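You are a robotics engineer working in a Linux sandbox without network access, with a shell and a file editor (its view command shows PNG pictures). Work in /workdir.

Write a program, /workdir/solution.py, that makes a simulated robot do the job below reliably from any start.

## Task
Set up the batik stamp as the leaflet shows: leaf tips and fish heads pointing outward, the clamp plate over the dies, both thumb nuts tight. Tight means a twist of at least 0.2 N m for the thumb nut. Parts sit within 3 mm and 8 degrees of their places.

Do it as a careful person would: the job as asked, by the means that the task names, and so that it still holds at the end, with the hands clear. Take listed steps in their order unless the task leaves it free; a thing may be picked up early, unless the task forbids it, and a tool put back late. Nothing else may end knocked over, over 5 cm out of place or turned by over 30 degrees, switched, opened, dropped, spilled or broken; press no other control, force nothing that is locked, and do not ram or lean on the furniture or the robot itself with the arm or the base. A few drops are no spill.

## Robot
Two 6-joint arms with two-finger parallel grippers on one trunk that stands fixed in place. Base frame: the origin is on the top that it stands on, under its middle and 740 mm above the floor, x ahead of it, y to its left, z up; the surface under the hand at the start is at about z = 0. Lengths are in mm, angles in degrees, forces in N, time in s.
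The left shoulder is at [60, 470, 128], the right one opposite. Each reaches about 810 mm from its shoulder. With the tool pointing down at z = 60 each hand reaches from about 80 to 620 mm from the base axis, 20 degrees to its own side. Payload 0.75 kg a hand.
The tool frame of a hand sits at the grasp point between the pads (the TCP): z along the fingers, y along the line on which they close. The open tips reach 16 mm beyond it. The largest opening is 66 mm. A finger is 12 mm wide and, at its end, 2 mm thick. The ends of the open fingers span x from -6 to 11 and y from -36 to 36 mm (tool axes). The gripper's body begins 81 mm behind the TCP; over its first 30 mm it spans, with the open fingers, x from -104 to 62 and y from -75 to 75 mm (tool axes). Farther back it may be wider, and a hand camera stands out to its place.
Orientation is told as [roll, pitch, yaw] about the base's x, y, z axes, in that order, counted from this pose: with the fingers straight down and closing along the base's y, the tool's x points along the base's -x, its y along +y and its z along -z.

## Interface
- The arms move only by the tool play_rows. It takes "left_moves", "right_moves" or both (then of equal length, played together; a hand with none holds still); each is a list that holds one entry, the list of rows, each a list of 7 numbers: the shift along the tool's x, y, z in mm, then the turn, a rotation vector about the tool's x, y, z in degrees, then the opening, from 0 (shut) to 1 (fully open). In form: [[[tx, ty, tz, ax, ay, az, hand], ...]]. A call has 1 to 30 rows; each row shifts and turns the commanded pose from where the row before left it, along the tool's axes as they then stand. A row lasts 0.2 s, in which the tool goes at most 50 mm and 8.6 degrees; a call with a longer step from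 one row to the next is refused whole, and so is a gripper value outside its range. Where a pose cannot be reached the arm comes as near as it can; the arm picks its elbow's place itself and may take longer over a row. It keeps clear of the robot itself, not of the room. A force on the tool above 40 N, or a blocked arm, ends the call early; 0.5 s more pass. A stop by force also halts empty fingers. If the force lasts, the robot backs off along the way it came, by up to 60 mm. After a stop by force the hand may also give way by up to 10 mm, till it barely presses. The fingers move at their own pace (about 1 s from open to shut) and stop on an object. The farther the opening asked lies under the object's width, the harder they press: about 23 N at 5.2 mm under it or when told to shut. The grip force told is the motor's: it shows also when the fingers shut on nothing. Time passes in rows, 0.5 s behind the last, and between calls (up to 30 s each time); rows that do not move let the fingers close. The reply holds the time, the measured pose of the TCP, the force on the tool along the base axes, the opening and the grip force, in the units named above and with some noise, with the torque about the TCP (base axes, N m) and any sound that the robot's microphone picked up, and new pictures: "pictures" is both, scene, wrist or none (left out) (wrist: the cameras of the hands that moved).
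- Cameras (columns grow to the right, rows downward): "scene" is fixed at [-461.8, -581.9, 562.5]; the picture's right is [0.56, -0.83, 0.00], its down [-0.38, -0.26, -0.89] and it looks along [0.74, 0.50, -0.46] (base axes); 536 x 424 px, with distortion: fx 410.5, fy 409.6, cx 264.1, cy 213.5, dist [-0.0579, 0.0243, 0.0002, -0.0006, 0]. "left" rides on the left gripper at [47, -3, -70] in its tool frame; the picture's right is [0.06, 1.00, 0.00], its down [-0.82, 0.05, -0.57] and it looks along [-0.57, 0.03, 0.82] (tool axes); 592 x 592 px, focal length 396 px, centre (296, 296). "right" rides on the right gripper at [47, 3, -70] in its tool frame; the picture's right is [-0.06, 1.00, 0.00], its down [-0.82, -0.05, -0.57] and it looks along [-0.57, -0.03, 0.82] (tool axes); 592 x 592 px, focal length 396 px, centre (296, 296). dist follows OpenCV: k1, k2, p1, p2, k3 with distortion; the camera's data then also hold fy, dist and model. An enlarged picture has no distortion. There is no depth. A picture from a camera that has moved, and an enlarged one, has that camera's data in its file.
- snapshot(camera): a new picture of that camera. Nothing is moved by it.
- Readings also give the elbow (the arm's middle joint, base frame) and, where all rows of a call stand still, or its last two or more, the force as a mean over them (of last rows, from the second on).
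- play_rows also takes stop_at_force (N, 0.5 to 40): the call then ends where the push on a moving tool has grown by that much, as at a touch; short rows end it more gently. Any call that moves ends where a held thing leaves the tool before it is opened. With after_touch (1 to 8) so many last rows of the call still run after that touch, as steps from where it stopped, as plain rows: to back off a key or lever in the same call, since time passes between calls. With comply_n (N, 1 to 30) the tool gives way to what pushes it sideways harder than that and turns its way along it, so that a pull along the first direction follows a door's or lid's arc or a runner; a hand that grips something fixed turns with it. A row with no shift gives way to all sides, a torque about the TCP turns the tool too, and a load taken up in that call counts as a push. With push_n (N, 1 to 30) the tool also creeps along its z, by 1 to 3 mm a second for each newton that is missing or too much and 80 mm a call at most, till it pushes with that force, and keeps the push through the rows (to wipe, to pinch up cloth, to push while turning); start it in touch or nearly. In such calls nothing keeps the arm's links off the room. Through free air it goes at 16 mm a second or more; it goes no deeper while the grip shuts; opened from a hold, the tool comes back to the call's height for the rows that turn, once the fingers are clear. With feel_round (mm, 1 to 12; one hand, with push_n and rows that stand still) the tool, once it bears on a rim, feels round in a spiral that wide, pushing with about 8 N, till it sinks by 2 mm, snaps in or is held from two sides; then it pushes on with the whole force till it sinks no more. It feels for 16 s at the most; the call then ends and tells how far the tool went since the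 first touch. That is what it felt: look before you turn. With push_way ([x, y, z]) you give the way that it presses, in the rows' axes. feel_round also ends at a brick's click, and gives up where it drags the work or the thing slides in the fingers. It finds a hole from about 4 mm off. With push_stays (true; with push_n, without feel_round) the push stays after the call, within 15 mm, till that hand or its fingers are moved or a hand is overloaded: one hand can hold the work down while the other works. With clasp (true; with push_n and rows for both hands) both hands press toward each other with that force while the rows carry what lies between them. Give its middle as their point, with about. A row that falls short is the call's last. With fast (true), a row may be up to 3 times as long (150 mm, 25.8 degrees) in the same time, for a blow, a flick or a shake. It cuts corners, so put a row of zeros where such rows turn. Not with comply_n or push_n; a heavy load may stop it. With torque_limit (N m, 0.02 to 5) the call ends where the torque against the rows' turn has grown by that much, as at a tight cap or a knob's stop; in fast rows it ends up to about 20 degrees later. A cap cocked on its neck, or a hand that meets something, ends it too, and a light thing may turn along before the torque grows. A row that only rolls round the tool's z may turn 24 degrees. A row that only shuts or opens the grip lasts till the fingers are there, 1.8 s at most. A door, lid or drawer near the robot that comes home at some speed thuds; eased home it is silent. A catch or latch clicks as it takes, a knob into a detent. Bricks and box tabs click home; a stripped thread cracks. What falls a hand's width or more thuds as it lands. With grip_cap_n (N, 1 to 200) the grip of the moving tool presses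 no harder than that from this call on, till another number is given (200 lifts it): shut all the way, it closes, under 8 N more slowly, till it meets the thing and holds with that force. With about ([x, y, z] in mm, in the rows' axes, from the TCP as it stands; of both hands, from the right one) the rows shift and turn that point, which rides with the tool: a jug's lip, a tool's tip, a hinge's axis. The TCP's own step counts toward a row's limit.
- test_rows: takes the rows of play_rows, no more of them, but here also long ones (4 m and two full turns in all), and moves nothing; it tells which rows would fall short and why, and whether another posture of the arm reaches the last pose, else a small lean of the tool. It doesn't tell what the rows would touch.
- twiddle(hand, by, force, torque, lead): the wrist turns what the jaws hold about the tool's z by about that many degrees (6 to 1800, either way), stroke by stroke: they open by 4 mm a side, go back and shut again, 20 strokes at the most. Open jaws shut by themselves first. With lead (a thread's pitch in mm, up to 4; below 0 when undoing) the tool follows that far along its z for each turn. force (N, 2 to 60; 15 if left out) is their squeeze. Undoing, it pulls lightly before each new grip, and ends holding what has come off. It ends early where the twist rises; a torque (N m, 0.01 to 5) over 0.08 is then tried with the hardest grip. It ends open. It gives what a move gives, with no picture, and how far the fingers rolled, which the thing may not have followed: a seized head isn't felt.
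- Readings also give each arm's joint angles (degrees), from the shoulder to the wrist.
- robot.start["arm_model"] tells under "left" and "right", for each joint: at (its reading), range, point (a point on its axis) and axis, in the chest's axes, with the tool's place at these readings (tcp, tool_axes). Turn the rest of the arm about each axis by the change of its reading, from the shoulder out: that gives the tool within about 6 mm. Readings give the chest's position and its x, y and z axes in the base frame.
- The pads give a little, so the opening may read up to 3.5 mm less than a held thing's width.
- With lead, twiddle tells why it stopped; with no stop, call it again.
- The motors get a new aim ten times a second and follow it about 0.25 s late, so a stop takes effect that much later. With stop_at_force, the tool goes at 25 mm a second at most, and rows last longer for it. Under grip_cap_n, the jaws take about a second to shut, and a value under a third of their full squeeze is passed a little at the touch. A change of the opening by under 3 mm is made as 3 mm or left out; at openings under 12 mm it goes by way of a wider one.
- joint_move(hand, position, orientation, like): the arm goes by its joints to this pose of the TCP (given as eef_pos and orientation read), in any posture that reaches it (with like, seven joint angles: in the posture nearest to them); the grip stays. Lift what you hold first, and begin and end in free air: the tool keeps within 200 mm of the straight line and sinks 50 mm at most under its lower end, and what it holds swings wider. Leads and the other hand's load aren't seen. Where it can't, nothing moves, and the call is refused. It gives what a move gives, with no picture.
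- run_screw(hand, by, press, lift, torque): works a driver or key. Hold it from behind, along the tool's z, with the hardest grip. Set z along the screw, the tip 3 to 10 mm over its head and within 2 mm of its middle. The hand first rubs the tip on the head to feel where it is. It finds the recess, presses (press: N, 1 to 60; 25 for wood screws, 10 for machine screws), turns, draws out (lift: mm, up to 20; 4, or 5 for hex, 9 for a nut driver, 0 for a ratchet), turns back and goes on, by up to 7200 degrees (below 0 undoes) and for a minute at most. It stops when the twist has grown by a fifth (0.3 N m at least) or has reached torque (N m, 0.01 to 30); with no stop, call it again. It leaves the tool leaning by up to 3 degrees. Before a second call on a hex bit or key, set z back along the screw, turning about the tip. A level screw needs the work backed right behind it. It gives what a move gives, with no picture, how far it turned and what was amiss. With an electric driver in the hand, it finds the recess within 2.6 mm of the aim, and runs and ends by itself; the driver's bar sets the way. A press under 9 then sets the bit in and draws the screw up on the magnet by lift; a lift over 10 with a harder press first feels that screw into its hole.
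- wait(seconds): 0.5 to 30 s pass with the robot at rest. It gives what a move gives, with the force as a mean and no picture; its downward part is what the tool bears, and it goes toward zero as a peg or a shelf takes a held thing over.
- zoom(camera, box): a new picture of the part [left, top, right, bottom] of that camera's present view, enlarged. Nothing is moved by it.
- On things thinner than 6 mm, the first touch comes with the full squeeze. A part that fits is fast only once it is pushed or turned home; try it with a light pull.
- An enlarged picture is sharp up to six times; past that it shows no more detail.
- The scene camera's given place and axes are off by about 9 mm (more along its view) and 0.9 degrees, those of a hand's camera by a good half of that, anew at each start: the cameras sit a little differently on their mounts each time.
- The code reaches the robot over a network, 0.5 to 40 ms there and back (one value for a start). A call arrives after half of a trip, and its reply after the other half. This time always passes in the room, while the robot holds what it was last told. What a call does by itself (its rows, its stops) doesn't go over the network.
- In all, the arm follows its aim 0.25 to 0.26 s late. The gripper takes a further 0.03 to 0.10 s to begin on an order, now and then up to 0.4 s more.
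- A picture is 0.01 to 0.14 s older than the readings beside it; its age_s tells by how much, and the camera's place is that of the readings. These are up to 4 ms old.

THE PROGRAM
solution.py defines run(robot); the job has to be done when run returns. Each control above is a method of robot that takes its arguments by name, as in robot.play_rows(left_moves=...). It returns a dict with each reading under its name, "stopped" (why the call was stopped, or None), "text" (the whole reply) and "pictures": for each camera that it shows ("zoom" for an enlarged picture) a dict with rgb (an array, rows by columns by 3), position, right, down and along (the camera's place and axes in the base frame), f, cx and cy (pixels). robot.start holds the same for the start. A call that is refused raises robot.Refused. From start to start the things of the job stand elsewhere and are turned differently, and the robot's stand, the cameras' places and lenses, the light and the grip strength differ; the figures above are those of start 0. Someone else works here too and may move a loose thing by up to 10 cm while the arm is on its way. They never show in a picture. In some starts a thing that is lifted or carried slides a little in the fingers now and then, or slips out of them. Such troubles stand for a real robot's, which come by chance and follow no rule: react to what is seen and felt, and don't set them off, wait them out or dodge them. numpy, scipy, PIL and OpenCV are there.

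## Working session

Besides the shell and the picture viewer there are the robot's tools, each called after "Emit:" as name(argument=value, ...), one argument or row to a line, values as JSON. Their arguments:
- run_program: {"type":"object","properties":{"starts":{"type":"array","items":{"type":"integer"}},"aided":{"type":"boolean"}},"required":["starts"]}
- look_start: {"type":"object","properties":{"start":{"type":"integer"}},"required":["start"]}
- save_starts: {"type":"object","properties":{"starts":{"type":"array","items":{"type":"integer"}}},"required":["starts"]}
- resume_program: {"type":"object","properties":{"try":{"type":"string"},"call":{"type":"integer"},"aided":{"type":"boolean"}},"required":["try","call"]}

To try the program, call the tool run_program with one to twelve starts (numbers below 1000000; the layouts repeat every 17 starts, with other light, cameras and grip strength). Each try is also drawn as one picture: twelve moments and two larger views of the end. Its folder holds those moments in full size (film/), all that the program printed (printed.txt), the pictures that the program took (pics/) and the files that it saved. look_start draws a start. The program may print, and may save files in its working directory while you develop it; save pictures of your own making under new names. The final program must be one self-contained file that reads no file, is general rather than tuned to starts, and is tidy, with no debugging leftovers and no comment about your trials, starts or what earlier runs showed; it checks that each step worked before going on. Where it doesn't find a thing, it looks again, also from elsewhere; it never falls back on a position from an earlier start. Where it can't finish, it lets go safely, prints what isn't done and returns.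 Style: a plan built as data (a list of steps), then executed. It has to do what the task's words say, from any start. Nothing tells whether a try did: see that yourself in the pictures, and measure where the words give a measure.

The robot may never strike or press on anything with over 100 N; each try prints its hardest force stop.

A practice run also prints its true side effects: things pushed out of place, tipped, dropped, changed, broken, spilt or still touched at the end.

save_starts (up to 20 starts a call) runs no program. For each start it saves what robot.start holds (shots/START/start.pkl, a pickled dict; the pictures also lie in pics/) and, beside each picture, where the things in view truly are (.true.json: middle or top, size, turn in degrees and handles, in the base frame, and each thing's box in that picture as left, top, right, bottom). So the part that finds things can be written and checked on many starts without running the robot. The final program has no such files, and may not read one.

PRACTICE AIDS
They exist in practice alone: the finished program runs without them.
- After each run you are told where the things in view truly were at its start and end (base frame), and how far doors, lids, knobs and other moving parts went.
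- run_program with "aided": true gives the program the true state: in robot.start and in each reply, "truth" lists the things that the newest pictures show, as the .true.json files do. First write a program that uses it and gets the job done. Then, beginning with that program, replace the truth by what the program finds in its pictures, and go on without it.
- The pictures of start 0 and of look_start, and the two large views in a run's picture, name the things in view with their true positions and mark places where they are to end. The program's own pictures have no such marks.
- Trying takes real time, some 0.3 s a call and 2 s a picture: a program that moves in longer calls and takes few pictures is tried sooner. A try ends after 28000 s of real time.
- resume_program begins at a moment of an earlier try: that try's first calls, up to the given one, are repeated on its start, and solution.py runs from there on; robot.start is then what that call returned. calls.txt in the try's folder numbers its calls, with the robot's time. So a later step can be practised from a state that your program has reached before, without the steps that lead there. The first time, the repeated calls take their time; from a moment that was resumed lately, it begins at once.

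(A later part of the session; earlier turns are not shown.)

```bash
cd /workdir && ls -la . src dev runs | head -100 && cat src/p0_head.py src/p1_arm.py
```

```text
.:
total 60
drwxr-xr-x  8 agent agent  4096 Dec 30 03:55 .
drwxr-xr-x 22 root  root   4096 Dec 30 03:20 ..
drwxr-xr-x  2 agent agent  4096 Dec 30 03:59 dev
-rw-r--r--  1 agent agent   522 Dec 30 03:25 mont.py
drwxr-xr-x  3 agent agent  4096 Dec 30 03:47 pics
drwxr-xr-x 24 agent agent  4096 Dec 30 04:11 runs
drwxr-xr-x 19 agent agent  4096 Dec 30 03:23 shots
-rw-r--r--  1 agent agent 23458 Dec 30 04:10 solution.py
drwxr-xr-x  2 agent agent  4096 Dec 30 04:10 src
drwxr-xr-x  3 agent agent  4096 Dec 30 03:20 start0

dev:
total 96
drwxr-xr-x 2 agent agent  4096 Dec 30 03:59 .
drwxr-xr-x 8 agent agent  4096 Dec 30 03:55 ..
-rw-r--r-- 1 agent agent   441 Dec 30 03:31 an1.py
-rw-r--r-- 1 agent agent   458 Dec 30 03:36 an2.py
-rw-r--r-- 1 agent agent  1199 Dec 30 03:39 an3.py
-rw-r--r-- 1 agent agent  1353 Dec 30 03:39 an4.py
-rw-r--r-- 1 agent agent   818 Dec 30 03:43 an5.py
-rw-r--r-- 1 agent agent  1820 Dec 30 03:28 base0.py
-rw-r--r-- 1 agent agent  3966 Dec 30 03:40 base1.py
-rw-r--r-- 1 agent agent  3513 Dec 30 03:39 block1.pkl
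-rw-r--r-- 1 agent agent  2666 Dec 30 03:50 die1.pkl
-rw-r--r-- 1 agent agent 28388 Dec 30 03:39 err1.pkl
-rw-r--r-- 1 agent agent  4154 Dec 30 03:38 fitblock.py
-rw-r--r-- 1 agent agent  3486 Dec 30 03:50 fitdie.py
-rw-r--r-- 1 agent agent  1377 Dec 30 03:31 kin0.py
-rw-r--r-- 1 agent agent   648 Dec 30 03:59 plot.py
-rw-r--r-- 1 agent agent  3428 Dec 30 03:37 vis0.py

runs:
total 96
drwxr-xr-x 24 agent agent 4096 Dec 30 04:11 .
drwxr-xr-x  8 agent agent 4096 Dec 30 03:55 ..
drwxr-xr-x  3 agent agent 4096 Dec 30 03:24 002_start1
drwxr-xr-x  4 agent agent 4096 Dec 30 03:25 003_start1
drwxr-xr-x  4 agent agent 4096 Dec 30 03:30 004_start1
drwxr-xr-x  4 agent agent 4096 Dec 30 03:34 005_start1
drwxr-xr-x  4 agent agent 4096 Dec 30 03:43 006_start1
drwxr-xr-x  4 agent agent 4096 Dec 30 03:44 007_start1
drwxr-xr-x  4 agent agent 4096 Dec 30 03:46 008_start1
drwxr-xr-x  4 agent agent 4096 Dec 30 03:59 009_start3
drwxr-xr-x  4 agent agent 4096 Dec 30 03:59 009_start8
drwxr-xr-x  4 agent agent 4096 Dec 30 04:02 010_start3
drwxr-xr-x  4 agent agent 4096 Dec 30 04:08 011_start3
drwxr-xr-x  4 agent agent 4096 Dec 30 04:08 011_start6
drwxr-xr-x  4 agent agent 4096 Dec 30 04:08 011_start9
drwxr-xr-x  4 agent agent 4096 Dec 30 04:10 012_start21
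drwxr-xr-x  4 agent agent 4096 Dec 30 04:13 013_start21
drwxr-xr-x  4 agent agent 4096 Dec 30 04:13 013_start22
drwxr-xr-x  4 agent agent 4096 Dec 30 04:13 013_start23
drwxr-xr-x  4 agent agent 4096 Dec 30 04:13 013_start25
drwxr-xr-x  4 agent agent 4096 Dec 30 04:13 013_start28
drwxr-xr-x  4 agent agent 4096 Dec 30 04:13 013_start30
drwxr-xr-x  4 agent agent 4096 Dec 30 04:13 013_start32
drwxr-xr-x  4 agent agent 4096 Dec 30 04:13 013_start33

src:
total 44
drwxr-xr-x 2 agent agent  4096 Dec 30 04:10 .
drwxr-xr-x 8 agent agent  4096 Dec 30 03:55 ..
-rw-r--r-- 1 agent agent  2398 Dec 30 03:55 p0_head.py
-rw-r--r-- 1 agent agent  7376 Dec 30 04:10 p1_arm.py
-rw-r--r-- 1 agent agent 11395 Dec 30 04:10 p2_vision.py
-rw-r--r-- 1 agent agent  1882 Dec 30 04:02 t_ctrl.py
-rw-r--r-- 1 agent agent  1499 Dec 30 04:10 t_survey.py
-rw-r--r-- 1 agent agent   790 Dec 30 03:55 tail_log.py
"""Sets up the batik stamp: seven dies on their pegs, the clamp plate, two thumb nuts.

Lengths are in mm and angles in degrees. A pose is a 4 x 4 matrix in the base frame; the
pose of a part has its origin in the middle of its underside.
"""
from dataclasses import dataclass
from itertools import product

import cv2
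import numpy as np
from numpy.linalg import inv, norm
from scipy.optimize import least_squares
from scipy.spatial.transform import Rotation


class Trouble(Exception):
    """A step did not go as it should."""


# ---------------------------------------------------------------- geometry

def wrap(angle, period=360):
    return (angle + period / 2) % period - period / 2


def heading(angle):
    """Unit vectors in the plane."""
    return np.stack([np.cos(np.radians(angle)), np.sin(np.radians(angle))], -1)


def bearing(vector):
    return np.degrees(np.arctan2(vector[..., 1], vector[..., 0]))


def shift(x=0.0, y=0.0, z=0.0):
    offset = np.stack(np.broadcast_arrays(x, y, z), -1)
    pose = np.tile(np.eye(4), offset.shape[:-1] + (1, 1))
    pose[..., :3, 3] = offset
    return pose


def turn(axis, angle):
    i, j = {"x": (1, 2), "y": (2, 0), "z": (0, 1)}[axis]
    angle = np.radians(angle)
    pose = np.tile(np.eye(4), np.shape(angle) + (1, 1))
    pose[..., i, i] = pose[..., j, j] = np.cos(angle)
    pose[..., j, i] = np.sin(angle)
    pose[..., i, j] = -np.sin(angle)
    return pose


def upright(x, y, z=0.0, yaw=0.0):
    return shift(x, y, z) @ turn("z", yaw)


def to_pose(step):
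    """The pose that a shift and a rotation vector stand for."""
    step = np.asarray(step, float)
    pose = shift(step[..., 0], step[..., 1], step[..., 2])
    pose[..., :3, :3] = Rotation.from_rotvec(step[..., 3:], degrees=True).as_matrix()
    return pose


def to_step(pose):
    spin = Rotation.from_matrix(pose[..., :3, :3]).as_rotvec(degrees=True)
    return np.concatenate([pose[..., :3, 3], spin], -1)


def apply(pose, points):
    return np.asarray(points) @ np.swapaxes(pose[..., :3, :3], -1, -2) + pose[..., None, :3, 3]


def yaw_of(pose):
    return bearing(pose[..., :2, 0])


def lean_of(pose):
    return np.degrees(np.arccos(np.clip(pose[..., 2, 2], -1, 1)))


def grid(*axes):
    """Every combination of the values, as one flat array for each axis."""
    return [a.ravel() for a in np.meshgrid(*axes, indexing="ij")]


FINGERS_DOWN = turn("y", 180)


# ---------------------------------------------------------------- the arms

JOINT_LOW = np.array([-170, -85, 14, -165, 12, -170])
JOINT_HIGH = np.array([170, 78, 160, 165, 122, 170])
JOINT_FRICTION = np.array([0.25, 0.45, 0.45, 0.2, 0.2, 0.45])
JOINT_SAG = np.array([0, 1.5, 1.0, 0, 0, 0])
FULL_OPENING = 66.0
ROW_SHIFT, ROW_TURN = 35.0, 8.0

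# Expected size of an arm's errors: joint zeros, camera mount, bending, seat on the table.
ERROR_SIZE = np.array([3.0] * 6 + [4.0] * 3 + [0.6] * 3 + [0.5] * 3 + [1.0] * 3 + [0.1] * 3)


def weight_arms(q):
    """How much of its weight the arm hangs on each joint, 1 when stretched out level."""
    upper, fore, hand = (np.sin(np.radians(a))
                         for a in (q[..., 1], q[..., 1] + q[..., 2], q[..., [1, 2, 4]].sum(-1)))
    none = np.zeros_like(upper)
    return np.stack([none, 0.55 * upper + 0.38 * fore + 0.09 * hand, 0.8 * fore + 0.2 * hand,
                     none, hand, none], -1)


def sag(q):
    """How far the soft joints rest from their aim."""
    return weight_arms(q) * JOINT_SAG


class Arm:
    """One arm. Postures q are joint angles as read; pose(q) is where the tool truly is."""

    def __init__(self, robot, side):
        self.robot, self.side = robot, side
        start = robot.start
        model = start["arm_model"][side]
        chest = shift(*start["chest position"])
        chest[:3, :3] = np.transpose(start["chest axes"])
        points = apply(chest, [model["point"][i] for i in (1, 3, 5)] + [model["tcp"]])
        self.shoulder = points[0]
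        self.links = norm(np.diff(points, axis=0), axis=1)
        self.errors = np.zeros(len(ERROR_SIZE))
        self.take_reading(start)
        self.lens = inv(self.chain(self.q)[-1]) @ camera_pose(start["pictures"][side])
        self.aim = self.q - sag(self.q)
        self.jaws = FULL_OPENING
        self.load = np.zeros((0, 4))

    def chain(self, q):
        """Frames of elbow, wrist and tool."""
        upper, fore, hand = self.links
        waist = shift(*self.shoulder) @ turn("z", q[..., 0])
        elbow = waist @ turn("y", q[..., 1]) @ shift(z=upper)
        wrist = elbow @ turn("y", q[..., 2]) @ shift(z=fore)
        tool = wrist @ turn("z", q[..., 3]) @ turn("y", q[..., 4]) @ turn("z", q[..., 5])
        return elbow, wrist, tool @ shift(z=hand)

    def unchain(self, tool):
        upper, fore, hand = self.links
        to_wrist = tool[..., :3, 3] - hand * tool[..., :3, 2] - self.shoulder
        cosine = (norm(to_wrist, axis=-1) ** 2 - upper ** 2 - fore ** 2) / (2 * upper * fore)
        bend = np.arccos(np.clip(cosine, -1, 1))
        lift = (np.arctan2(norm(to_wrist[..., :2], axis=-1), to_wrist[..., 2])
                - np.arctan2(fore * np.sin(bend), upper + fore * np.cos(bend)))
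        waist, lift, bend = bearing(to_wrist), np.degrees(lift), np.degrees(bend)
        rest = turn("y", -lift - bend) @ turn("z", -waist) @ tool
        roll = np.degrees(np.arctan2(rest[..., 2, 1], -rest[..., 2, 0]))
        return np.stack([waist, lift, bend, bearing(rest[..., :2, 2]), lean_of(rest), roll], -1)

    def misreading(self, q):
        """True joint angles less the read ones: zero errors and bending under weight."""
        return self.errors[:6] + weight_arms(q) * self.errors[[12, 12, 13, 13, 14, 14]]

    def seat(self):
        return shift(*self.shoulder) @ to_pose(self.errors[15:]) @ shift(*-self.shoulder)

    def pose(self, q=None):
        q = self.q if q is None else q
        return self.seat() @ self.chain(q + self.misreading(q))[-1]

    def mount(self):
        return self.lens @ to_pose(self.errors[6:12])

    def solve(self, pose):
        true = self.unchain(inv(self.seat()) @ pose)
        return true - self.misreading(true - self.misreading(true))

    def take_reading(self, reply):
        self.reply = reply
        roll, pitch, yaw = reply[self.side + "_orientation"]
        self.q = self.unchain(upright(*reply[self.side + "_eef_pos"], yaw)
                              @ turn("y", pitch) @ turn("x", roll) @ FINGERS_DOWN)
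        self.opening = reply[self.side + "_opening"]
        self.force = np.array(reply[self.side + "_ft_force"])

    def call(self, control, **arguments):
        try:
            reply = getattr(self.robot, control)(**arguments)
        except self.robot.Refused as refusal:
            raise Trouble(f"{control} was refused: {refusal}") from refusal
        self.take_reading(reply)
        return reply

    def play(self, aims, **options):
        """Sends the joints' aim through these postures, one to a row."""
        for first in range(0, len(aims), 30):
            part = np.vstack([self.aim, aims[first:first + 30]])
            poses = self.chain(part)[-1]
            rows = [[*map(float, step), self.jaws / FULL_OPENING]
                    for step in to_step(inv(poses[:-1]) @ poses[1:])]
            reply = self.call("play_rows", **{self.side + "_moves": [rows]}, **options)
            self.aim = part[-1]
            if reply["stopped"] or "out of reach" in reply["text"]:
                self.aim = self.q - sag(self.q)
                raise Trouble(f"the {self.side} arm stopped short: {reply['stopped']}")

    def follow(self, path, pace=1.0):
        """Runs along a finely divided path of postures, leading each joint by its friction."""
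        path = np.asarray(path)
        way = np.clip(path[-1] - path[-min(6, len(path))], -1, 1)
        lead = np.linspace(self.aim - path[0] + sag(path[0]), way * JOINT_FRICTION, len(path))
        aims = path - sag(path) + lead
        poses = self.chain(aims)[-1]
        steps = to_step(inv(poses[:-1]) @ poses[1:])
        effort = np.maximum(norm(steps[:, :3], axis=1) / (ROW_SHIFT * pace),
                            norm(steps[:, 3:], axis=1) / ROW_TURN)
        along = np.r_[0, np.cumsum(effort + 1e-6)]
        sizes = np.r_[0.5, np.ones(int(along[-1])), 0.6, 0.2]
        marks = np.cumsum(sizes) / sizes.sum() * along[-1]
        self.play(np.stack([np.interp(marks, along, joint) for joint in aims.T], -1))
        self.aim = self.aim + 0.3 * np.clip(self.q - path[-1], -1.5, 1.5)

    def glide(self, pose, pace=0.4):
        """Moves the tool in a straight line."""
        here = self.pose()
        path = self.solve(here @ to_pose(np.linspace(0, to_step(inv(here) @ pose), 12)))
        self.follow(np.clip(path, JOINT_LOW - 3, JOINT_HIGH + 3), pace)

    def settle(self, goal, near, point=(0, 0, 0), rounds=8):
        """Brings a point of the tool within near of where the posture goal has it.

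        A dying wiggle frees the joints from their friction; what is left is corrected."""
        wiggle = np.r_[np.linspace(3, 0.3, 12) * np.tile([1, -1], 6), 0][:, None] * JOINT_FRICTION
        for number in range(rounds):
            self.play(goal - sag(goal) + wiggle)
            off = (apply(self.pose(), [point]) - apply(self.pose(goal), [point]))[0]
            if norm(off * [1, 1, 0.4]) < near * (1 + 0.1 * number):
                break
            trust = max(0.4, 0.75 ** number) * np.array([1, 1, 1, 0.7, 0.4, 1])
            self.aim = self.aim + trust * np.clip(self.q - goal, -2, 2)
        return norm(off[:2])

    def set_jaws(self, opening, **options):
        self.jaws = opening
        self.play([self.aim], **options)

    def look(self):
        self.play([self.aim], pictures="wrist")
        return View(self)
```

```bash
cd /workdir && cat src/p2_vision.py src/tail_log.py src/t_survey.py; cat dev/vis0.py mont.py
```

```text
# ---------------------------------------------------------------- shapes of the parts

DISC_TOP, PEG_TOP, PLATE_SEAT, STUD_TOP = 66.0, 77.0, 70.0, 85.0
DIE_HEIGHT, PLATE_THICKNESS, NUT_HEIGHT, REST_HEIGHT = 27.0, 5.0, 14.0, 12.0
PEG_ANGLES = {"flower": [0], "leaf": [0, 120, 240], "fish": [60, 180, 300]}
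PEGS = {kind: [turn("z", angle) @ shift(52.0 * (kind != "flower"), 0, DISC_TOP) for angle in angles]
        for kind, angles in PEG_ANGLES.items()}
STUDS = [shift(0, y, PLATE_SEAT + PLATE_THICKNESS) for y in (-100, 100)]

# Weights on the logarithms of red, green and blue; each is high on the inner side of an edge.
BRIGHT, WARM, ORANGE, YELLOW = np.array([[1 / 3] * 3, [1, 0, -1], [1, -1, 0], [0, 1, -1]])
BODY_TINTS = {"flower": [1, -0.5, -0.5], "leaf": [-0.5, 1, -0.5], "fish": [-0.5, -0.5, 1],
              "star": [0.5, 0.5, -1]}


class Rim:
    """A closed outline, swept upward through a profile of (inset, height) pairs."""

    def __init__(self, corners, profile, tint, spacing=2.0, side=0):
        corners = np.asarray(corners, float)
        runs = np.roll(corners, -1, 0) - corners
        along = np.r_[0, np.cumsum(norm(runs, axis=1))]
        count = int(along[-1] / spacing)
        marks = (np.arange(count) + 0.5) * along[-1] / count
        index = np.searchsorted(along, marks) - 1
        ways = runs[index] / norm(runs[index], axis=1, keepdims=True)
        self.corners = corners
        self.points = corners[index] + ways * (marks - along[index])[:, None]
        self.normals = ways[:, ::-1] * [1, -1]
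        self.profile, self.tint, self.side = np.array(profile, float), np.array(tint), side

    def seen_from(self, eye):
        """Points of the silhouette, with outward normals and tints; side 1 is the near side."""
        ahead = ((eye[:2] - self.points) * self.normals).sum(1)
        insets, heights = self.profile.T
        level = np.argmin((ahead[:, None] + insets) / np.maximum(eye[2] - heights, 1), 1)
        points = np.c_[self.points - self.normals * insets[level, None], heights[level]]
        rows = np.c_[points, self.normals, np.zeros(len(points)), np.tile(self.tint, (len(points), 1))]
        return rows[ahead * self.side >= 0]


def oval(a, b=None, middle=(0, 0), count=72):
    return heading(np.arange(count) * 360 / count) * [a, b or a] + middle


def rectangle(x, y):
    return np.array([[x, y], [-x, y], [-x, -y], [x, -y]], float)


def moved(pose, corners):
    return corners @ pose[:2, :2].T + pose[:2, 3]


def disc_with_ears():
    half = np.vstack([79 * heading(np.linspace(-78.3, 78.3, 48)),
                      [10, 110] + 6 * heading(np.linspace(0, 90, 6)),
                      [-10, 110] + 6 * heading(np.linspace(90, 180, 6))])
    return np.vstack([half, -half])


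def mirrored(line):
    return np.vstack([line, (np.array(line) * [1, -1])[::-1]])


def closed(corners):
    return np.vstack([corners, corners[:1]])


# Middle lines of the copper strips; tips and heads point along x.
MOTIFS = {
    "flower": [closed(moved(turn("z", a), oval(5.3, 4, (9, 0), 24))) for a in range(0, 360, 90)]
    + [closed(oval(0.65, middle=12 * heading(a), count=8)) for a in range(45, 360, 90)]
    + [closed(oval(1.45, count=12))],
    "leaf": [mirrored([[14.5, 0], [8.8, 4.1], [4.2, 7.2], [1.5, 8.2], [-1, 8.5], [-3, 8.1],
                       [-5, 7], [-6.5, 5.5], [-8.5, 0]]), np.array([[-14.5, 0], [8, 0]]),
             mirrored([[-1, 5], [-6, 0]]), mirrored([[2.6, 3.6], [-1.2, 0]])],
    "fish": [closed(oval(10.1, 6.7, (4, 0), 24)), mirrored([[-6, 0], [-13, 6.5], [-11, 0]]),
             mirrored([[6, 5.8], [4, 0]]), mirrored([[0, 5], [-2, 0]])],
}


def motif_picture(kind):
    """The copper of a die, at 20 pixels to the mm about the pixel (400, 400)."""
    picture = np.zeros((801, 801), np.uint8)
    cv2.polylines(picture, [np.int32(np.round(line * 20 + 400)) for line in MOTIFS[kind]], False, 1, 30)
    return picture


def die_shape(kind):
    body = Rim(oval(20), [(0, 0), (0, 4.1), (3, 21.5), (4.5, 24.1)], BODY_TINTS[kind], 1.745)
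    return [body, Rim(oval(15.5), [(0, 24.1)], BRIGHT, 1.352)]


def motif_shape(kind):
    outlines = cv2.findContours(motif_picture(kind), cv2.RETR_EXTERNAL, cv2.CHAIN_APPROX_NONE)[0]
    return [Rim((outline[::-18, 0] - 400) / 20, [(0, 24.1), (0, DIE_HEIGHT)], WARM, 1.0)
            for outline in outlines]


def block_shape():
    rims = [Rim(disc_with_ears(), [(0, 48), (0, DISC_TOP)], ORANGE, 3.0),
            Rim(disc_with_ears(), [(0, DISC_TOP)], BRIGHT, 3.0, side=1),
            Rim(rectangle(83, 120), [(0, 0), (0, 48)], WARM, 8.0)]
    for peg in sum(PEGS.values(), []):
        corners = moved(peg, rectangle(6, 6))
        rims.append(Rim(corners, [(0, DISC_TOP), (0, 74.8), (1.5, PEG_TOP)], YELLOW, 3.0))
    for stud in STUDS:
        rims.append(Rim(moved(stud, oval(8)), [(0, DISC_TOP), (0, PLATE_SEAT)], -ORANGE, 2.8))
    return rims


def plate_shape():
    through = [(0, 0), (0, PLATE_THICKNESS)]
    top = [(0, PLATE_THICKNESS)]
    rims = [Rim(disc_with_ears(), through, WARM, 3.0)]
    rims += [Rim(moved(peg, oval(18))[::-1], top, BRIGHT, 3.0) for peg in sum(PEGS.values(), [])]
    rims += [Rim(moved(stud, oval(3.5))[::-1], top, BRIGHT, 1.2) for stud in STUDS]
    return rims


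def nut_shape():
    outline = oval(13, count=12)
    return [Rim(outline, [(0, 0), (0, NUT_HEIGHT)], YELLOW, 1.68),
            Rim(outline, [(0, NUT_HEIGHT)], BRIGHT, 1.68, side=1),
            Rim(oval(3.3)[::-1], [(0, NUT_HEIGHT)], BRIGHT, 0.86)]


SHAPES = {"block": block_shape(), "plate": plate_shape(), "nut": nut_shape(),
          **{kind: die_shape(kind) for kind in BODY_TINTS}}
MOTIF_SHAPES = {kind: motif_shape(kind) for kind in MOTIFS}

# Cross sections of a finger: z, least and greatest x, thickness.
FINGER = [(17, -4, 8, 3), (-14, -13, 16, 14), (-39, -20, 24, 21), (-54, -25, 33, 24)]


# ---------------------------------------------------------------- seeing

def camera_pose(picture):
    pose = shift(*picture["position"])
    axes = np.transpose([picture["right"], picture["down"], picture["along"]])
    pose[:3, :3] = Rotation.from_matrix(axes).as_matrix()
    return pose


def sample(image, pixels):
    """The image at an array of (column, row) pairs with two leading axes."""
    return cv2.remap(image, np.float32(pixels), None, cv2.INTER_LINEAR, borderMode=cv2.BORDER_CONSTANT)


@dataclass
class Match:
    """A shape laid over a picture: its pose, how well that is known, how much of it was found."""
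    pose: np.ndarray
    information: np.ndarray
    found: int
    share: float


class View:
    """The newest picture from a hand's camera."""

    def __init__(self, arm):
        picture = arm.reply["pictures"][arm.side]
        self.arm, self.opening = arm, arm.opening
        self.q = arm.unchain(camera_pose(picture) @ inv(arm.lens))
        self.rgb = np.float32(picture["rgb"])
        self.focal = picture["f"]
        self.middle = np.array([picture["cx"], picture["cy"]]) - 0.5
        self.clear = np.zeros(self.rgb.shape[:2], np.uint8)
        self.clear[4:-4, 4:-4] = 255
        for sign in (1, -1):
            corners = [(x, sign * (self.opening / 2 + out), z) for z, *span, thickness in FINGER
                       for x in span for out in (-1, thickness)]
            self.hide(apply(arm.pose(), corners))

    def camera(self):
        return self.arm.pose(self.q) @ self.arm.mount()

    def project(self, points):
        """Pixels of points that are given in the camera's frame."""
        return points[..., :2] / np.maximum(points[..., 2:], 1) * self.focal + self.middle

    def pixels(self, points):
        return self.project(apply(inv(self.camera()), points))

    def on_plane(self, pixel, height):
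        camera = self.camera()
        ray = camera[:3, :3] @ np.r_[(pixel - self.middle) / self.focal, 1]
        return camera[:3, 3] + ray * (height - camera[2, 3]) / min(ray[2], -1e-3)

    def hide(self, points):
        hull = cv2.convexHull(np.int32(self.pixels(points)))
        cv2.fillConvexPoly(self.clear, hull, 0)

    def shows(self, pixels):
        return sample(self.clear, pixels) == 255

    def edges(self, pixels, normals, tints, reach):
        """How far along each normal the tint falls off, and whether it does so at all."""
        offsets = np.arange(-reach - 3, reach + 4)
        lines = pixels[:, None] + normals[:, None] * offsets[:, None]
        across = normals[:, None, ::-1] * [1, -1]
        colours = sum(sample(self.rgb, lines + k * across) for k in (-1, 0, 1)) / 3
        level = np.einsum("nmc,nc->nm", np.log(colours + 6), tints)
        windows = np.lib.stride_tricks.sliding_window_view(level, 7, 1)
        clear = self.shows(lines)
        falls = windows @ np.array([1, 1, 1, 0, -1, -1, -1]) / 3 * (clear[:, :-6] & clear[:, 6:])
        best = np.argmax(falls * (1 - 0.5 * (offsets[3:-3] / (reach + 1)) ** 2), 1)
        each = np.arange(len(best))
        window = colours[each[:, None], best[:, None] + np.arange(7)]
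        outside = window[:, -2:].mean(1)
        contrast = window[:, :2].mean(1) - outside
        covered = np.einsum("nmc,nc->n", window[:, 1:-1] - outside[:, None], contrast)
        covered = covered / ((contrast ** 2).sum(1) + 1e-6) - 2.5
        return best - reach + covered, (falls[each, best] > 0.12) & (np.abs(covered) < 2)

    def fit(self, shape, guess, doubt, reaches):
        """Moves the shape from the guess onto the picture's edges.

        doubt is how far the guess may be off, in mm and degrees along the shape's axes; reaches
        are the widths of the search in pixels, round by round."""
        to_camera, prior = inv(self.camera()), np.diag(1 / np.square(doubt))
        pose, information = guess, np.zeros((6, 6))
        for reach in reaches:
            place = to_camera @ pose
            rows = np.vstack([rim.seen_from(inv(place)[:3, 3]) for rim in shape])
            rows = rows[self.shows(self.project(apply(place, rows[:, :3]))[None])[0]]
            if len(rows) < 12:
                return Match(pose, information, 0, 0.0)
            points, tangents = rows[:, :3], np.cross(rows[:, 3:6], [0, 0, 1])
            pixels = self.project(apply(place, points))
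            normals = (self.project(apply(place, points + 0.1 * tangents)) - pixels)[:, ::-1] * [1, -1]
            normals /= norm(normals, axis=1, keepdims=True) + 1e-9
            offsets, found = self.edges(pixels, normals, rows[:, 6:], reach)
            targets = (pixels * normals).sum(1) + offsets
            for scale in np.maximum(0.6, np.array([0.6, 0.3, 0.15]) * reach):
                place = to_camera @ pose
                seen = apply(place, points)
                misses = targets - (self.project(seen) * normals).sum(1)
                slopes = np.c_[normals, -(normals * seen[:, :2]).sum(1) / seen[:, 2]]
                slopes = slopes * self.focal / seen[:, 2:] @ place[:3, :3]
                slopes = np.c_[slopes, np.radians(np.cross(points, slopes))]
                weights = found / (1 + (misses / scale) ** 2) / scale ** 2
                information = slopes.T @ (slopes * weights[:, None])
                pull = slopes.T @ (weights * misses) - prior @ to_step(inv(guess) @ pose)
                pose = pose @ to_pose(np.linalg.solve(information + prior, pull))
        good = found & (np.abs(misses) < 1.2)
        return Match(pose, information, int(good.sum()), good.mean())


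import pickle, time, traceback
np.set_printoptions(precision=2, suppress=True, linewidth=200)
LOG = []
class Spy:
    def __init__(s, robot):
        s.robot, s.start, s.Refused = robot, robot.start, robot.Refused
        LOG.append(('start', {}, robot.start))
    def __getattr__(s, name):
        def f(**kw):
            try:
                r = getattr(s.robot, name)(**kw)
            except s.Refused as e:
                LOG.append((name, kw, 'refused ' + str(e))); raise
            LOG.append((name, kw, r))
            return r
        return f
def logged(body):
    def run(robot):
        try:
            body(Spy(robot))
        except Exception:
            print(traceback.format_exc())
        finally:
            pickle.dump(LOG, open('log.pkl', 'wb'))
    return run
def look_pose(A,target,dist,roll,lean,row_angle=14):
    az=bearing(np.array(target)-A.shoulder)
    R=turn('z',az)@turn('y',180-lean)@turn('z',roll)
    d=R[:3,:3]@[-np.sin(np.radians(row_angle)),0,np.cos(np.radians(row_angle))]
    p=np.array(target)-d*dist-R[:3,:3]@A.lens[:3,3]
    return shift(*p)@R
def probe(robot):
    R=Arm(robot,'right');L=Arm(robot,'left')
    tr={t['name']:t for t in robot.start['truth']}
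    def go(A,q,tag):
        A.follow(np.linspace(A.q,q,40));A.look();LOG[-1][1]['tag']=tag;print(tag,A.side,A.pose()[:3,3],A.q-q)
    for A,s in((R,-1),(L,1)):
        for roll in (150,90,30,-30,-90,-150):
            q=A.solve(upright(230,280*s,290)@FINGERS_DOWN);q[5]=roll;go(A,q,'survey')
            for t in LOG[-1][2].get('truth',[]): tr.setdefault(t['name'],t)
        A.follow(np.linspace(A.q,A.solve(upright(300,420*s,280)@FINGERS_DOWN),40))
    B=np.array(tr['stamp block']['centre'],float);B[2]=66
    for A,s in((R,-1),(L,1)):
        for k,(roll,dist,lean,dx,dy) in enumerate([(0,260,10,0,0),(60,170,0,0,0),(140,200,15,0,0),(100,240,-8,0,0),(20,160,25,0,0),(-60,170,0,0,0),(-140,200,15,0,0),(-100,240,-8,0,0),(0,170,0,0,70*s),(-30,160,5,30,-40*s)]):
            for extra in range(0,45,5):
                q=A.solve(look_pose(A,B+[dx,dy,0],dist,roll,lean+extra))
                if (q>JOINT_LOW+[0,0,12,0,0,0]).all() and (q<JOINT_HIGH).all(): go(A,q,'block');break
        A.follow(np.linspace(A.q,A.solve(upright(300,420*s,280)@FINGERS_DOWN),40))
run=logged(probe)
import numpy as np, cv2, pickle
from scipy.spatial.transform import Rotation as Rot
from scipy.ndimage import map_coordinates, gaussian_filter1d
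from scipy.optimize import least_squares
from PIL import Image
np.set_printoptions(precision=2,suppress=True,linewidth=170)
def camT(p):
    T=np.eye(4);T[:3,:3]=Rot.from_matrix(np.array([p['right'],p['down'],p['along']]).T).as_matrix();T[:3,3]=p['position'];return T
def ex(v):
    T=np.eye(4);T[:3,:3]=Rot.from_rotvec(v[3:]).as_matrix();T[:3,3]=v[:3];return T
def lg(T): return np.r_[T[:3,3],Rot.from_matrix(T[:3,:3]).as_rotvec()]
inv=np.linalg.inv
def app(T,X): return np.asarray(X)@T[:3,:3].T+T[:3,3]
def proj(p,X): return X[...,:2]/X[...,2:]*p['f']+[p['cx']-.5,p['cy']-.5]
def views(path):
    out=[]
    for i,l in enumerate(pickle.load(open(path,'rb'))):
        p=l['zoom']['pictures']['zoom'] if 'zoom' in l else l['r'].get('pictures',{}).get(l['side'])
        if p is not None: out.append((i,l,p))
    return out
def overlay(p,uvs,scale=2,cols=((255,0,0),(0,255,0),(0,255,255),(255,0,255))):
    im=cv2.resize(p['rgb'],None,fx=scale,fy=scale,interpolation=cv2.INTER_CUBIC).copy()
    for uv,c in zip(uvs,cols):
        for u,v in np.asarray(uv).reshape(-1,2):
            if abs(u)<5000 and abs(v)<5000: cv2.circle(im,(int(round((u+.5)*scale-.5)),int(round((v+.5)*scale-.5))),1,c,-1)
    return im
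def tile(ims,cols,out):
    h=max(i.shape[0] for i in ims);w=max(i.shape[1] for i in ims);rows=(len(ims)+cols-1)//cols
    M=np.zeros((h*rows,w*cols,3),np.uint8)
    for k,i in enumerate(ims): M[(k//cols)*h:(k//cols)*h+i.shape[0],(k%cols)*w:(k%cols)*w+i.shape[1]]=i
    Image.fromarray(M).save(out)
def sample(img,uv):
    s=uv.shape[:-1];m=uv.reshape(len(uv),-1,2).astype(np.float32)
    return cv2.remap(img,m[...,0],m[...,1],cv2.INTER_LINEAR,borderMode=cv2.BORDER_REPLICATE).reshape(*s,-1)
def edges(p,Xc,Tc,W,L,thr=0.1,gap=2):
    """Xc points, Tc tangents (camera frame; inside is to the left seen in the picture with sign given by outward), W colour direction"""
    img=p.setdefault('f32',p['rgb'].astype(np.float32))
    uv=proj(p,Xc);t=proj(p,Xc+Tc*.1)-uv;t/=np.linalg.norm(t,axis=1,keepdims=True)+1e-9
    n=np.c_[t[:,1],-t[:,0]]
    k=np.arange(-L-gap-1,L+gap+2)
    prof=sum(sample(img,(uv+t*o)[:,None]+n[:,None]*k[None,:,None]) for o in(-1,0,1))/3
    F=np.einsum('nmc,nc->nm',np.log(prof+6),W)
    g=gap+1
    s=(F[:,:-2*g]+F[:,1:-2*g+1]+F[:,2:-2*g+2]-F[:,2*g:]-F[:,2*g-1:-1]-F[:,2*g-2:-2])/3
    kk=k[g:-g]
    j=np.argmax(s*(1-.5*(kk/(L+1))**2),1);i=np.arange(len(j))
    win=prof[i[:,None],j[:,None]+np.arange(2*g+1)]
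    cin=win[:,:2].mean(1);cout=win[:,-2:].mean(1);d=cin-cout
    al=np.einsum('nmc,nc->nm',win-cout[:,None],d)/((d*d).sum(1)[:,None]+1e-6)
    off=kk[j]-g+.5+al[:,1:-1].sum(1)
    e=uv+n*off[:,None]
    ok=(s[i,j]>thr)&(np.abs(off-kk[j])<2)&(e>3).all(1)&(e<588).all(1)&(Xc[:,2]>20)&(cin.max(1)>45)&(cout.max(1)>45)
    return e,n,ok,cin,cout
def ring(r,z,n=48,c=(0,0),ph=0):
    a=np.arange(n)*2*np.pi/n+ph;return np.c_[c[0]+r*np.cos(a),c[1]+r*np.sin(a),np.full(n,z)]
def hull_idx(p,T,V,step=6):
    uv=proj(p,app(T,V));h=cv2.convexHull(uv.astype(np.float32),returnPoints=False,clockwise=False).ravel()
    A=[];B=[];U=[]
    for a,b in zip(h,np.roll(h,-1)):
        l=np.linalg.norm(uv[a]-uv[b]);m=max(1,int(l/step))
        for u in (np.arange(m)+.5)/m: A.append(a);B.append(b);U.append(u)
    return np.array(A),np.array(B),np.array(U)
import sys
from PIL import Image
def mont(files,out,cols=3,size=None):
    ims=[Image.open(f).convert('RGB') for f in files]
    if size: ims=[i.resize((size,int(size*i.height/i.width))) for i in ims]
    W=max(i.width for i in ims);H=max(i.height for i in ims)
    rows=(len(ims)+cols-1)//cols
    im=Image.new('RGB',(W*cols,H*rows))
    for k,i in enumerate(ims): im.paste(i,((k%cols)*W,(k//cols)*H))
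    im.save(out)
if __name__=='__main__':
    mont(sys.argv[4:],sys.argv[1],int(sys.argv[2]),int(sys.argv[3]) or None)
```

```bash
cd /workdir && ls runs/013_start21 runs/013_start21/pics | head -60; python -c "
import pickle
L=pickle.load(open('runs/013_start21/log.pkl','rb'))
print(len(L))
for n,k,r in L[:6]:
    print(n,[x for x in k], list(r.keys()))
import json
print(json.dumps(L[0][2]['truth'])[:3000])
"
```

```text
runs/013_start21:
calls.txt
film
film.png
log.pkl
pics
printed.txt
solution.py

runs/013_start21/pics:
000_left.json
000_left.png
000_right.json
000_right.png
000_scene.json
000_scene.png
002_right.json
002_right.png
005_right.json
005_right.png
007_right.json
007_right.png
010_right.json
010_right.png
012_right.json
012_right.png
015_right.json
015_right.png
020_left.json
020_left.png
022_left.json
022_left.png
025_left.json
025_left.png
027_left.json
027_left.png
030_left.json
030_left.png
032_left.json
032_left.png
036_right.json
036_right.png
039_right.json
039_right.png
041_right.json
041_right.png
044_right.json
044_right.png
046_right.json
046_right.png
049_right.json
049_right.png
051_right.json
051_right.png
054_right.json
054_right.png
056_right.json
056_right.png
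059_right.json
059_right.png
69
start [] ['stopped', 'text', 'clock', 'left_eef_pos', 'left_orientation', 'left_ft_force', 'left_ft_torque', 'left_opening', 'left_gripper_force', 'left_joint angles', 'left_elbow', 'right_eef_pos', 'right_orientation', 'right_ft_force', 'right_ft_torque', 'right_opening', 'right_gripper_force', 'right_joint angles', 'right_elbow', 'chest position', 'chest axes', 'truth', 'pictures', 'arm_model']
play_rows ['right_moves'] ['stopped', 'text', 'clock', 'left_eef_pos', 'left_orientation', 'left_ft_force', 'left_ft_torque', 'left_opening', 'left_gripper_force', 'left_joint angles', 'left_elbow', 'right_eef_pos', 'right_orientation', 'right_ft_force', 'right_ft_torque', 'right_opening', 'right_gripper_force', 'right_joint angles', 'right_elbow', "right joints allow a turn about the tool's z of", 'chest position', 'chest axes', 'truth', 'pictures']
play_rows ['right_moves', 'pictures', 'tag'] ['stopped', 'text', 'clock', 'left_eef_pos', 'left_orientation', 'left_ft_force', 'left_mean force', 'left_ft_torque', 'left_opening', 'left_gripper_force', 'left_joint angles', 'left_elbow', 'right_eef_pos', 'right_orientation', 'right_ft_force', 'right_mean force', 'right_ft_torque', 'right_opening', 'right_gripper_force', 'right_joint angles', 'right_elbow', "right joints allow a turn about the tool's z of", 'chest position', 'chest axes', 'truth', 'pictures']
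play_rows ['right_moves'] ['stopped', 'text', 'clock', 'left_eef_pos', 'left_orientation', 'left_ft_force', 'left_ft_torque', 'left_opening', 'left_gripper_force', 'left_joint angles', 'left_elbow', 'right_eef_pos', 'right_orientation', 'right_ft_force', 'right_ft_torque', 'right_opening', 'right_gripper_force', 'right_joint angles', 'right_elbow', "right joints allow a turn about the tool's z of", 'chest position', 'chest axes', 'truth', 'pictures']
play_rows ['right_moves', 'pictures', 'tag'] ['stopped', 'text', 'clock', 'left_eef_pos', 'left_orientation', 'left_ft_force', 'left_mean force', 'left_ft_torque', 'left_opening', 'left_gripper_force', 'left_joint angles', 'left_elbow', 'right_eef_pos', 'right_orientation', 'right_ft_force', 'right_mean force', 'right_ft_torque', 'right_opening', 'right_gripper_force', 'right_joint angles', 'right_elbow', "right joints allow a turn about the tool's z of", 'chest position', 'chest axes', 'truth', 'pictures']
play_rows ['right_moves'] ['stopped', 'text', 'clock', 'left_eef_pos', 'left_orientation', 'left_ft_force', 'left_ft_torque', 'left_opening', 'left_gripper_force', 'left_joint angles', 'left_elbow', 'right_eef_pos', 'right_orientation', 'right_ft_force', 'right_ft_torque', 'right_opening', 'right_gripper_force', 'right_joint angles', 'right_elbow', "right joints allow a turn about the tool's z of", 'chest position', 'chest axes', 'truth', 'pictures']
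[{"name": "flower die", "centre": [399.0, 55.0, 14.0], "size": [40.0, 40.0, 27.0], "yaw": -43.0, "tilt": 0, "foot_top_z": [0.0, 27.0]}, {"name": "leaf die", "centre": [364.0, 169.0, 14.0], "size": [40.0, 40.0, 27.0], "yaw": 39.0, "tilt": 0, "foot_top_z": [0.0, 27.0]}, {"name": "fish die", "centre": [452.0, -42.0, 14.0], "size": [40.0, 40.0, 27.0], "yaw": -37.0, "tilt": 0, "foot_top_z": [0.0, 27.0]}, {"name": "leaf die", "centre": [114.0, -185.0, 14.0], "size": [40.0, 40.0, 27.0], "yaw": 141.0, "tilt": 0, "foot_top_z": [0.0, 27.0]}, {"name": "fish die", "centre": [531.0, 237.0, 14.0], "size": [40.0, 40.0, 27.0], "yaw": 149.0, "tilt": 0, "foot_top_z": [0.0, 27.0]}, {"name": "fish die", "centre": [96.0, 240.0, 14.0], "size": [40.0, 40.0, 27.0], "yaw": -179.0, "tilt": 0, "foot_top_z": [0.0, 27.0]}, {"name": "clamp plate", "centre": [377.0, -396.0, 15.0], "size": [232.0, 158.0, 5.0], "yaw": -80.0, "tilt": 0, "foot_top_z": [12.0, 17.0]}, {"name": "thumb nut", "centre": [50.0, -220.0, 7.0], "size": [26.0, 26.0, 14.0], "yaw": -6.0, "tilt": 0, "foot_top_z": [0.0, 14.0]}, {"name": "thumb nut", "centre": [228.0, -278.0, 7.0], "size": [26.0, 26.0, 14.0], "yaw": -55.0, "tilt": 0, "foot_top_z": [0.0, 14.0]}, {"name": "stamp block", "centre": [275.0, -100.0, 45.0], "size": [232.0, 158.0, 79.0], "yaw": -90.0, "tilt": 0, "foot_top_z": [6.0, 85.0]}, {"name": "star die", "centre": [300.0, 236.0, 14.0], "size": [40.0, 40.0, 27.0], "yaw": -80.0, "tilt": 0, "foot_top_z": [0.0, 27.0]}, {"name": "star die", "centre": [302.0, 94.0, 14.0], "size": [40.0, 40.0, 27.0], "yaw": -50.0, "tilt": 0, "foot_top_z": [0.0, 27.0]}, {"name": "leaflet", "centre": [625.0, -115.0, 133.0], "size": [420.0, 193.0, 265.0], "yaw": -95.0, "tilt": 0, "foot_top_z": [0.0, 265.0]}, {"name": "plate rest", "centre": [377.0,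 -396.0, 6.0], "size": [130.0, 110.0, 12.0], "yaw": -80.0, "tilt": 0, "foot_top_z": [0.0, 12.0]}]
```

View /workdir/start0/pics/000_scene.png

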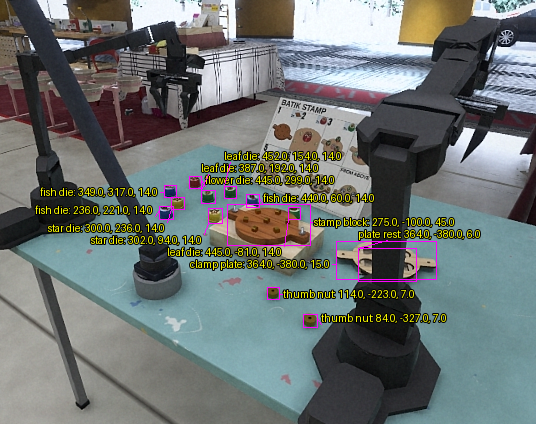

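```bash
cd /workdir && python mont.py /tmp/m.png 4 440 $(ls runs/013_start21/pics/*_right.png | sed -n 2,7p) $(ls runs/013_start21/pics/*_left.png | sed -n 2,7p); python mont.py /tmp/m2.png 5 380 $(ls runs/013_start21/pics/*_right.png | sed -n 8,17p) $(ls runs/013_start21/pics/*_left.png | sed -n 8,17p)
```

```text
(no output)
```

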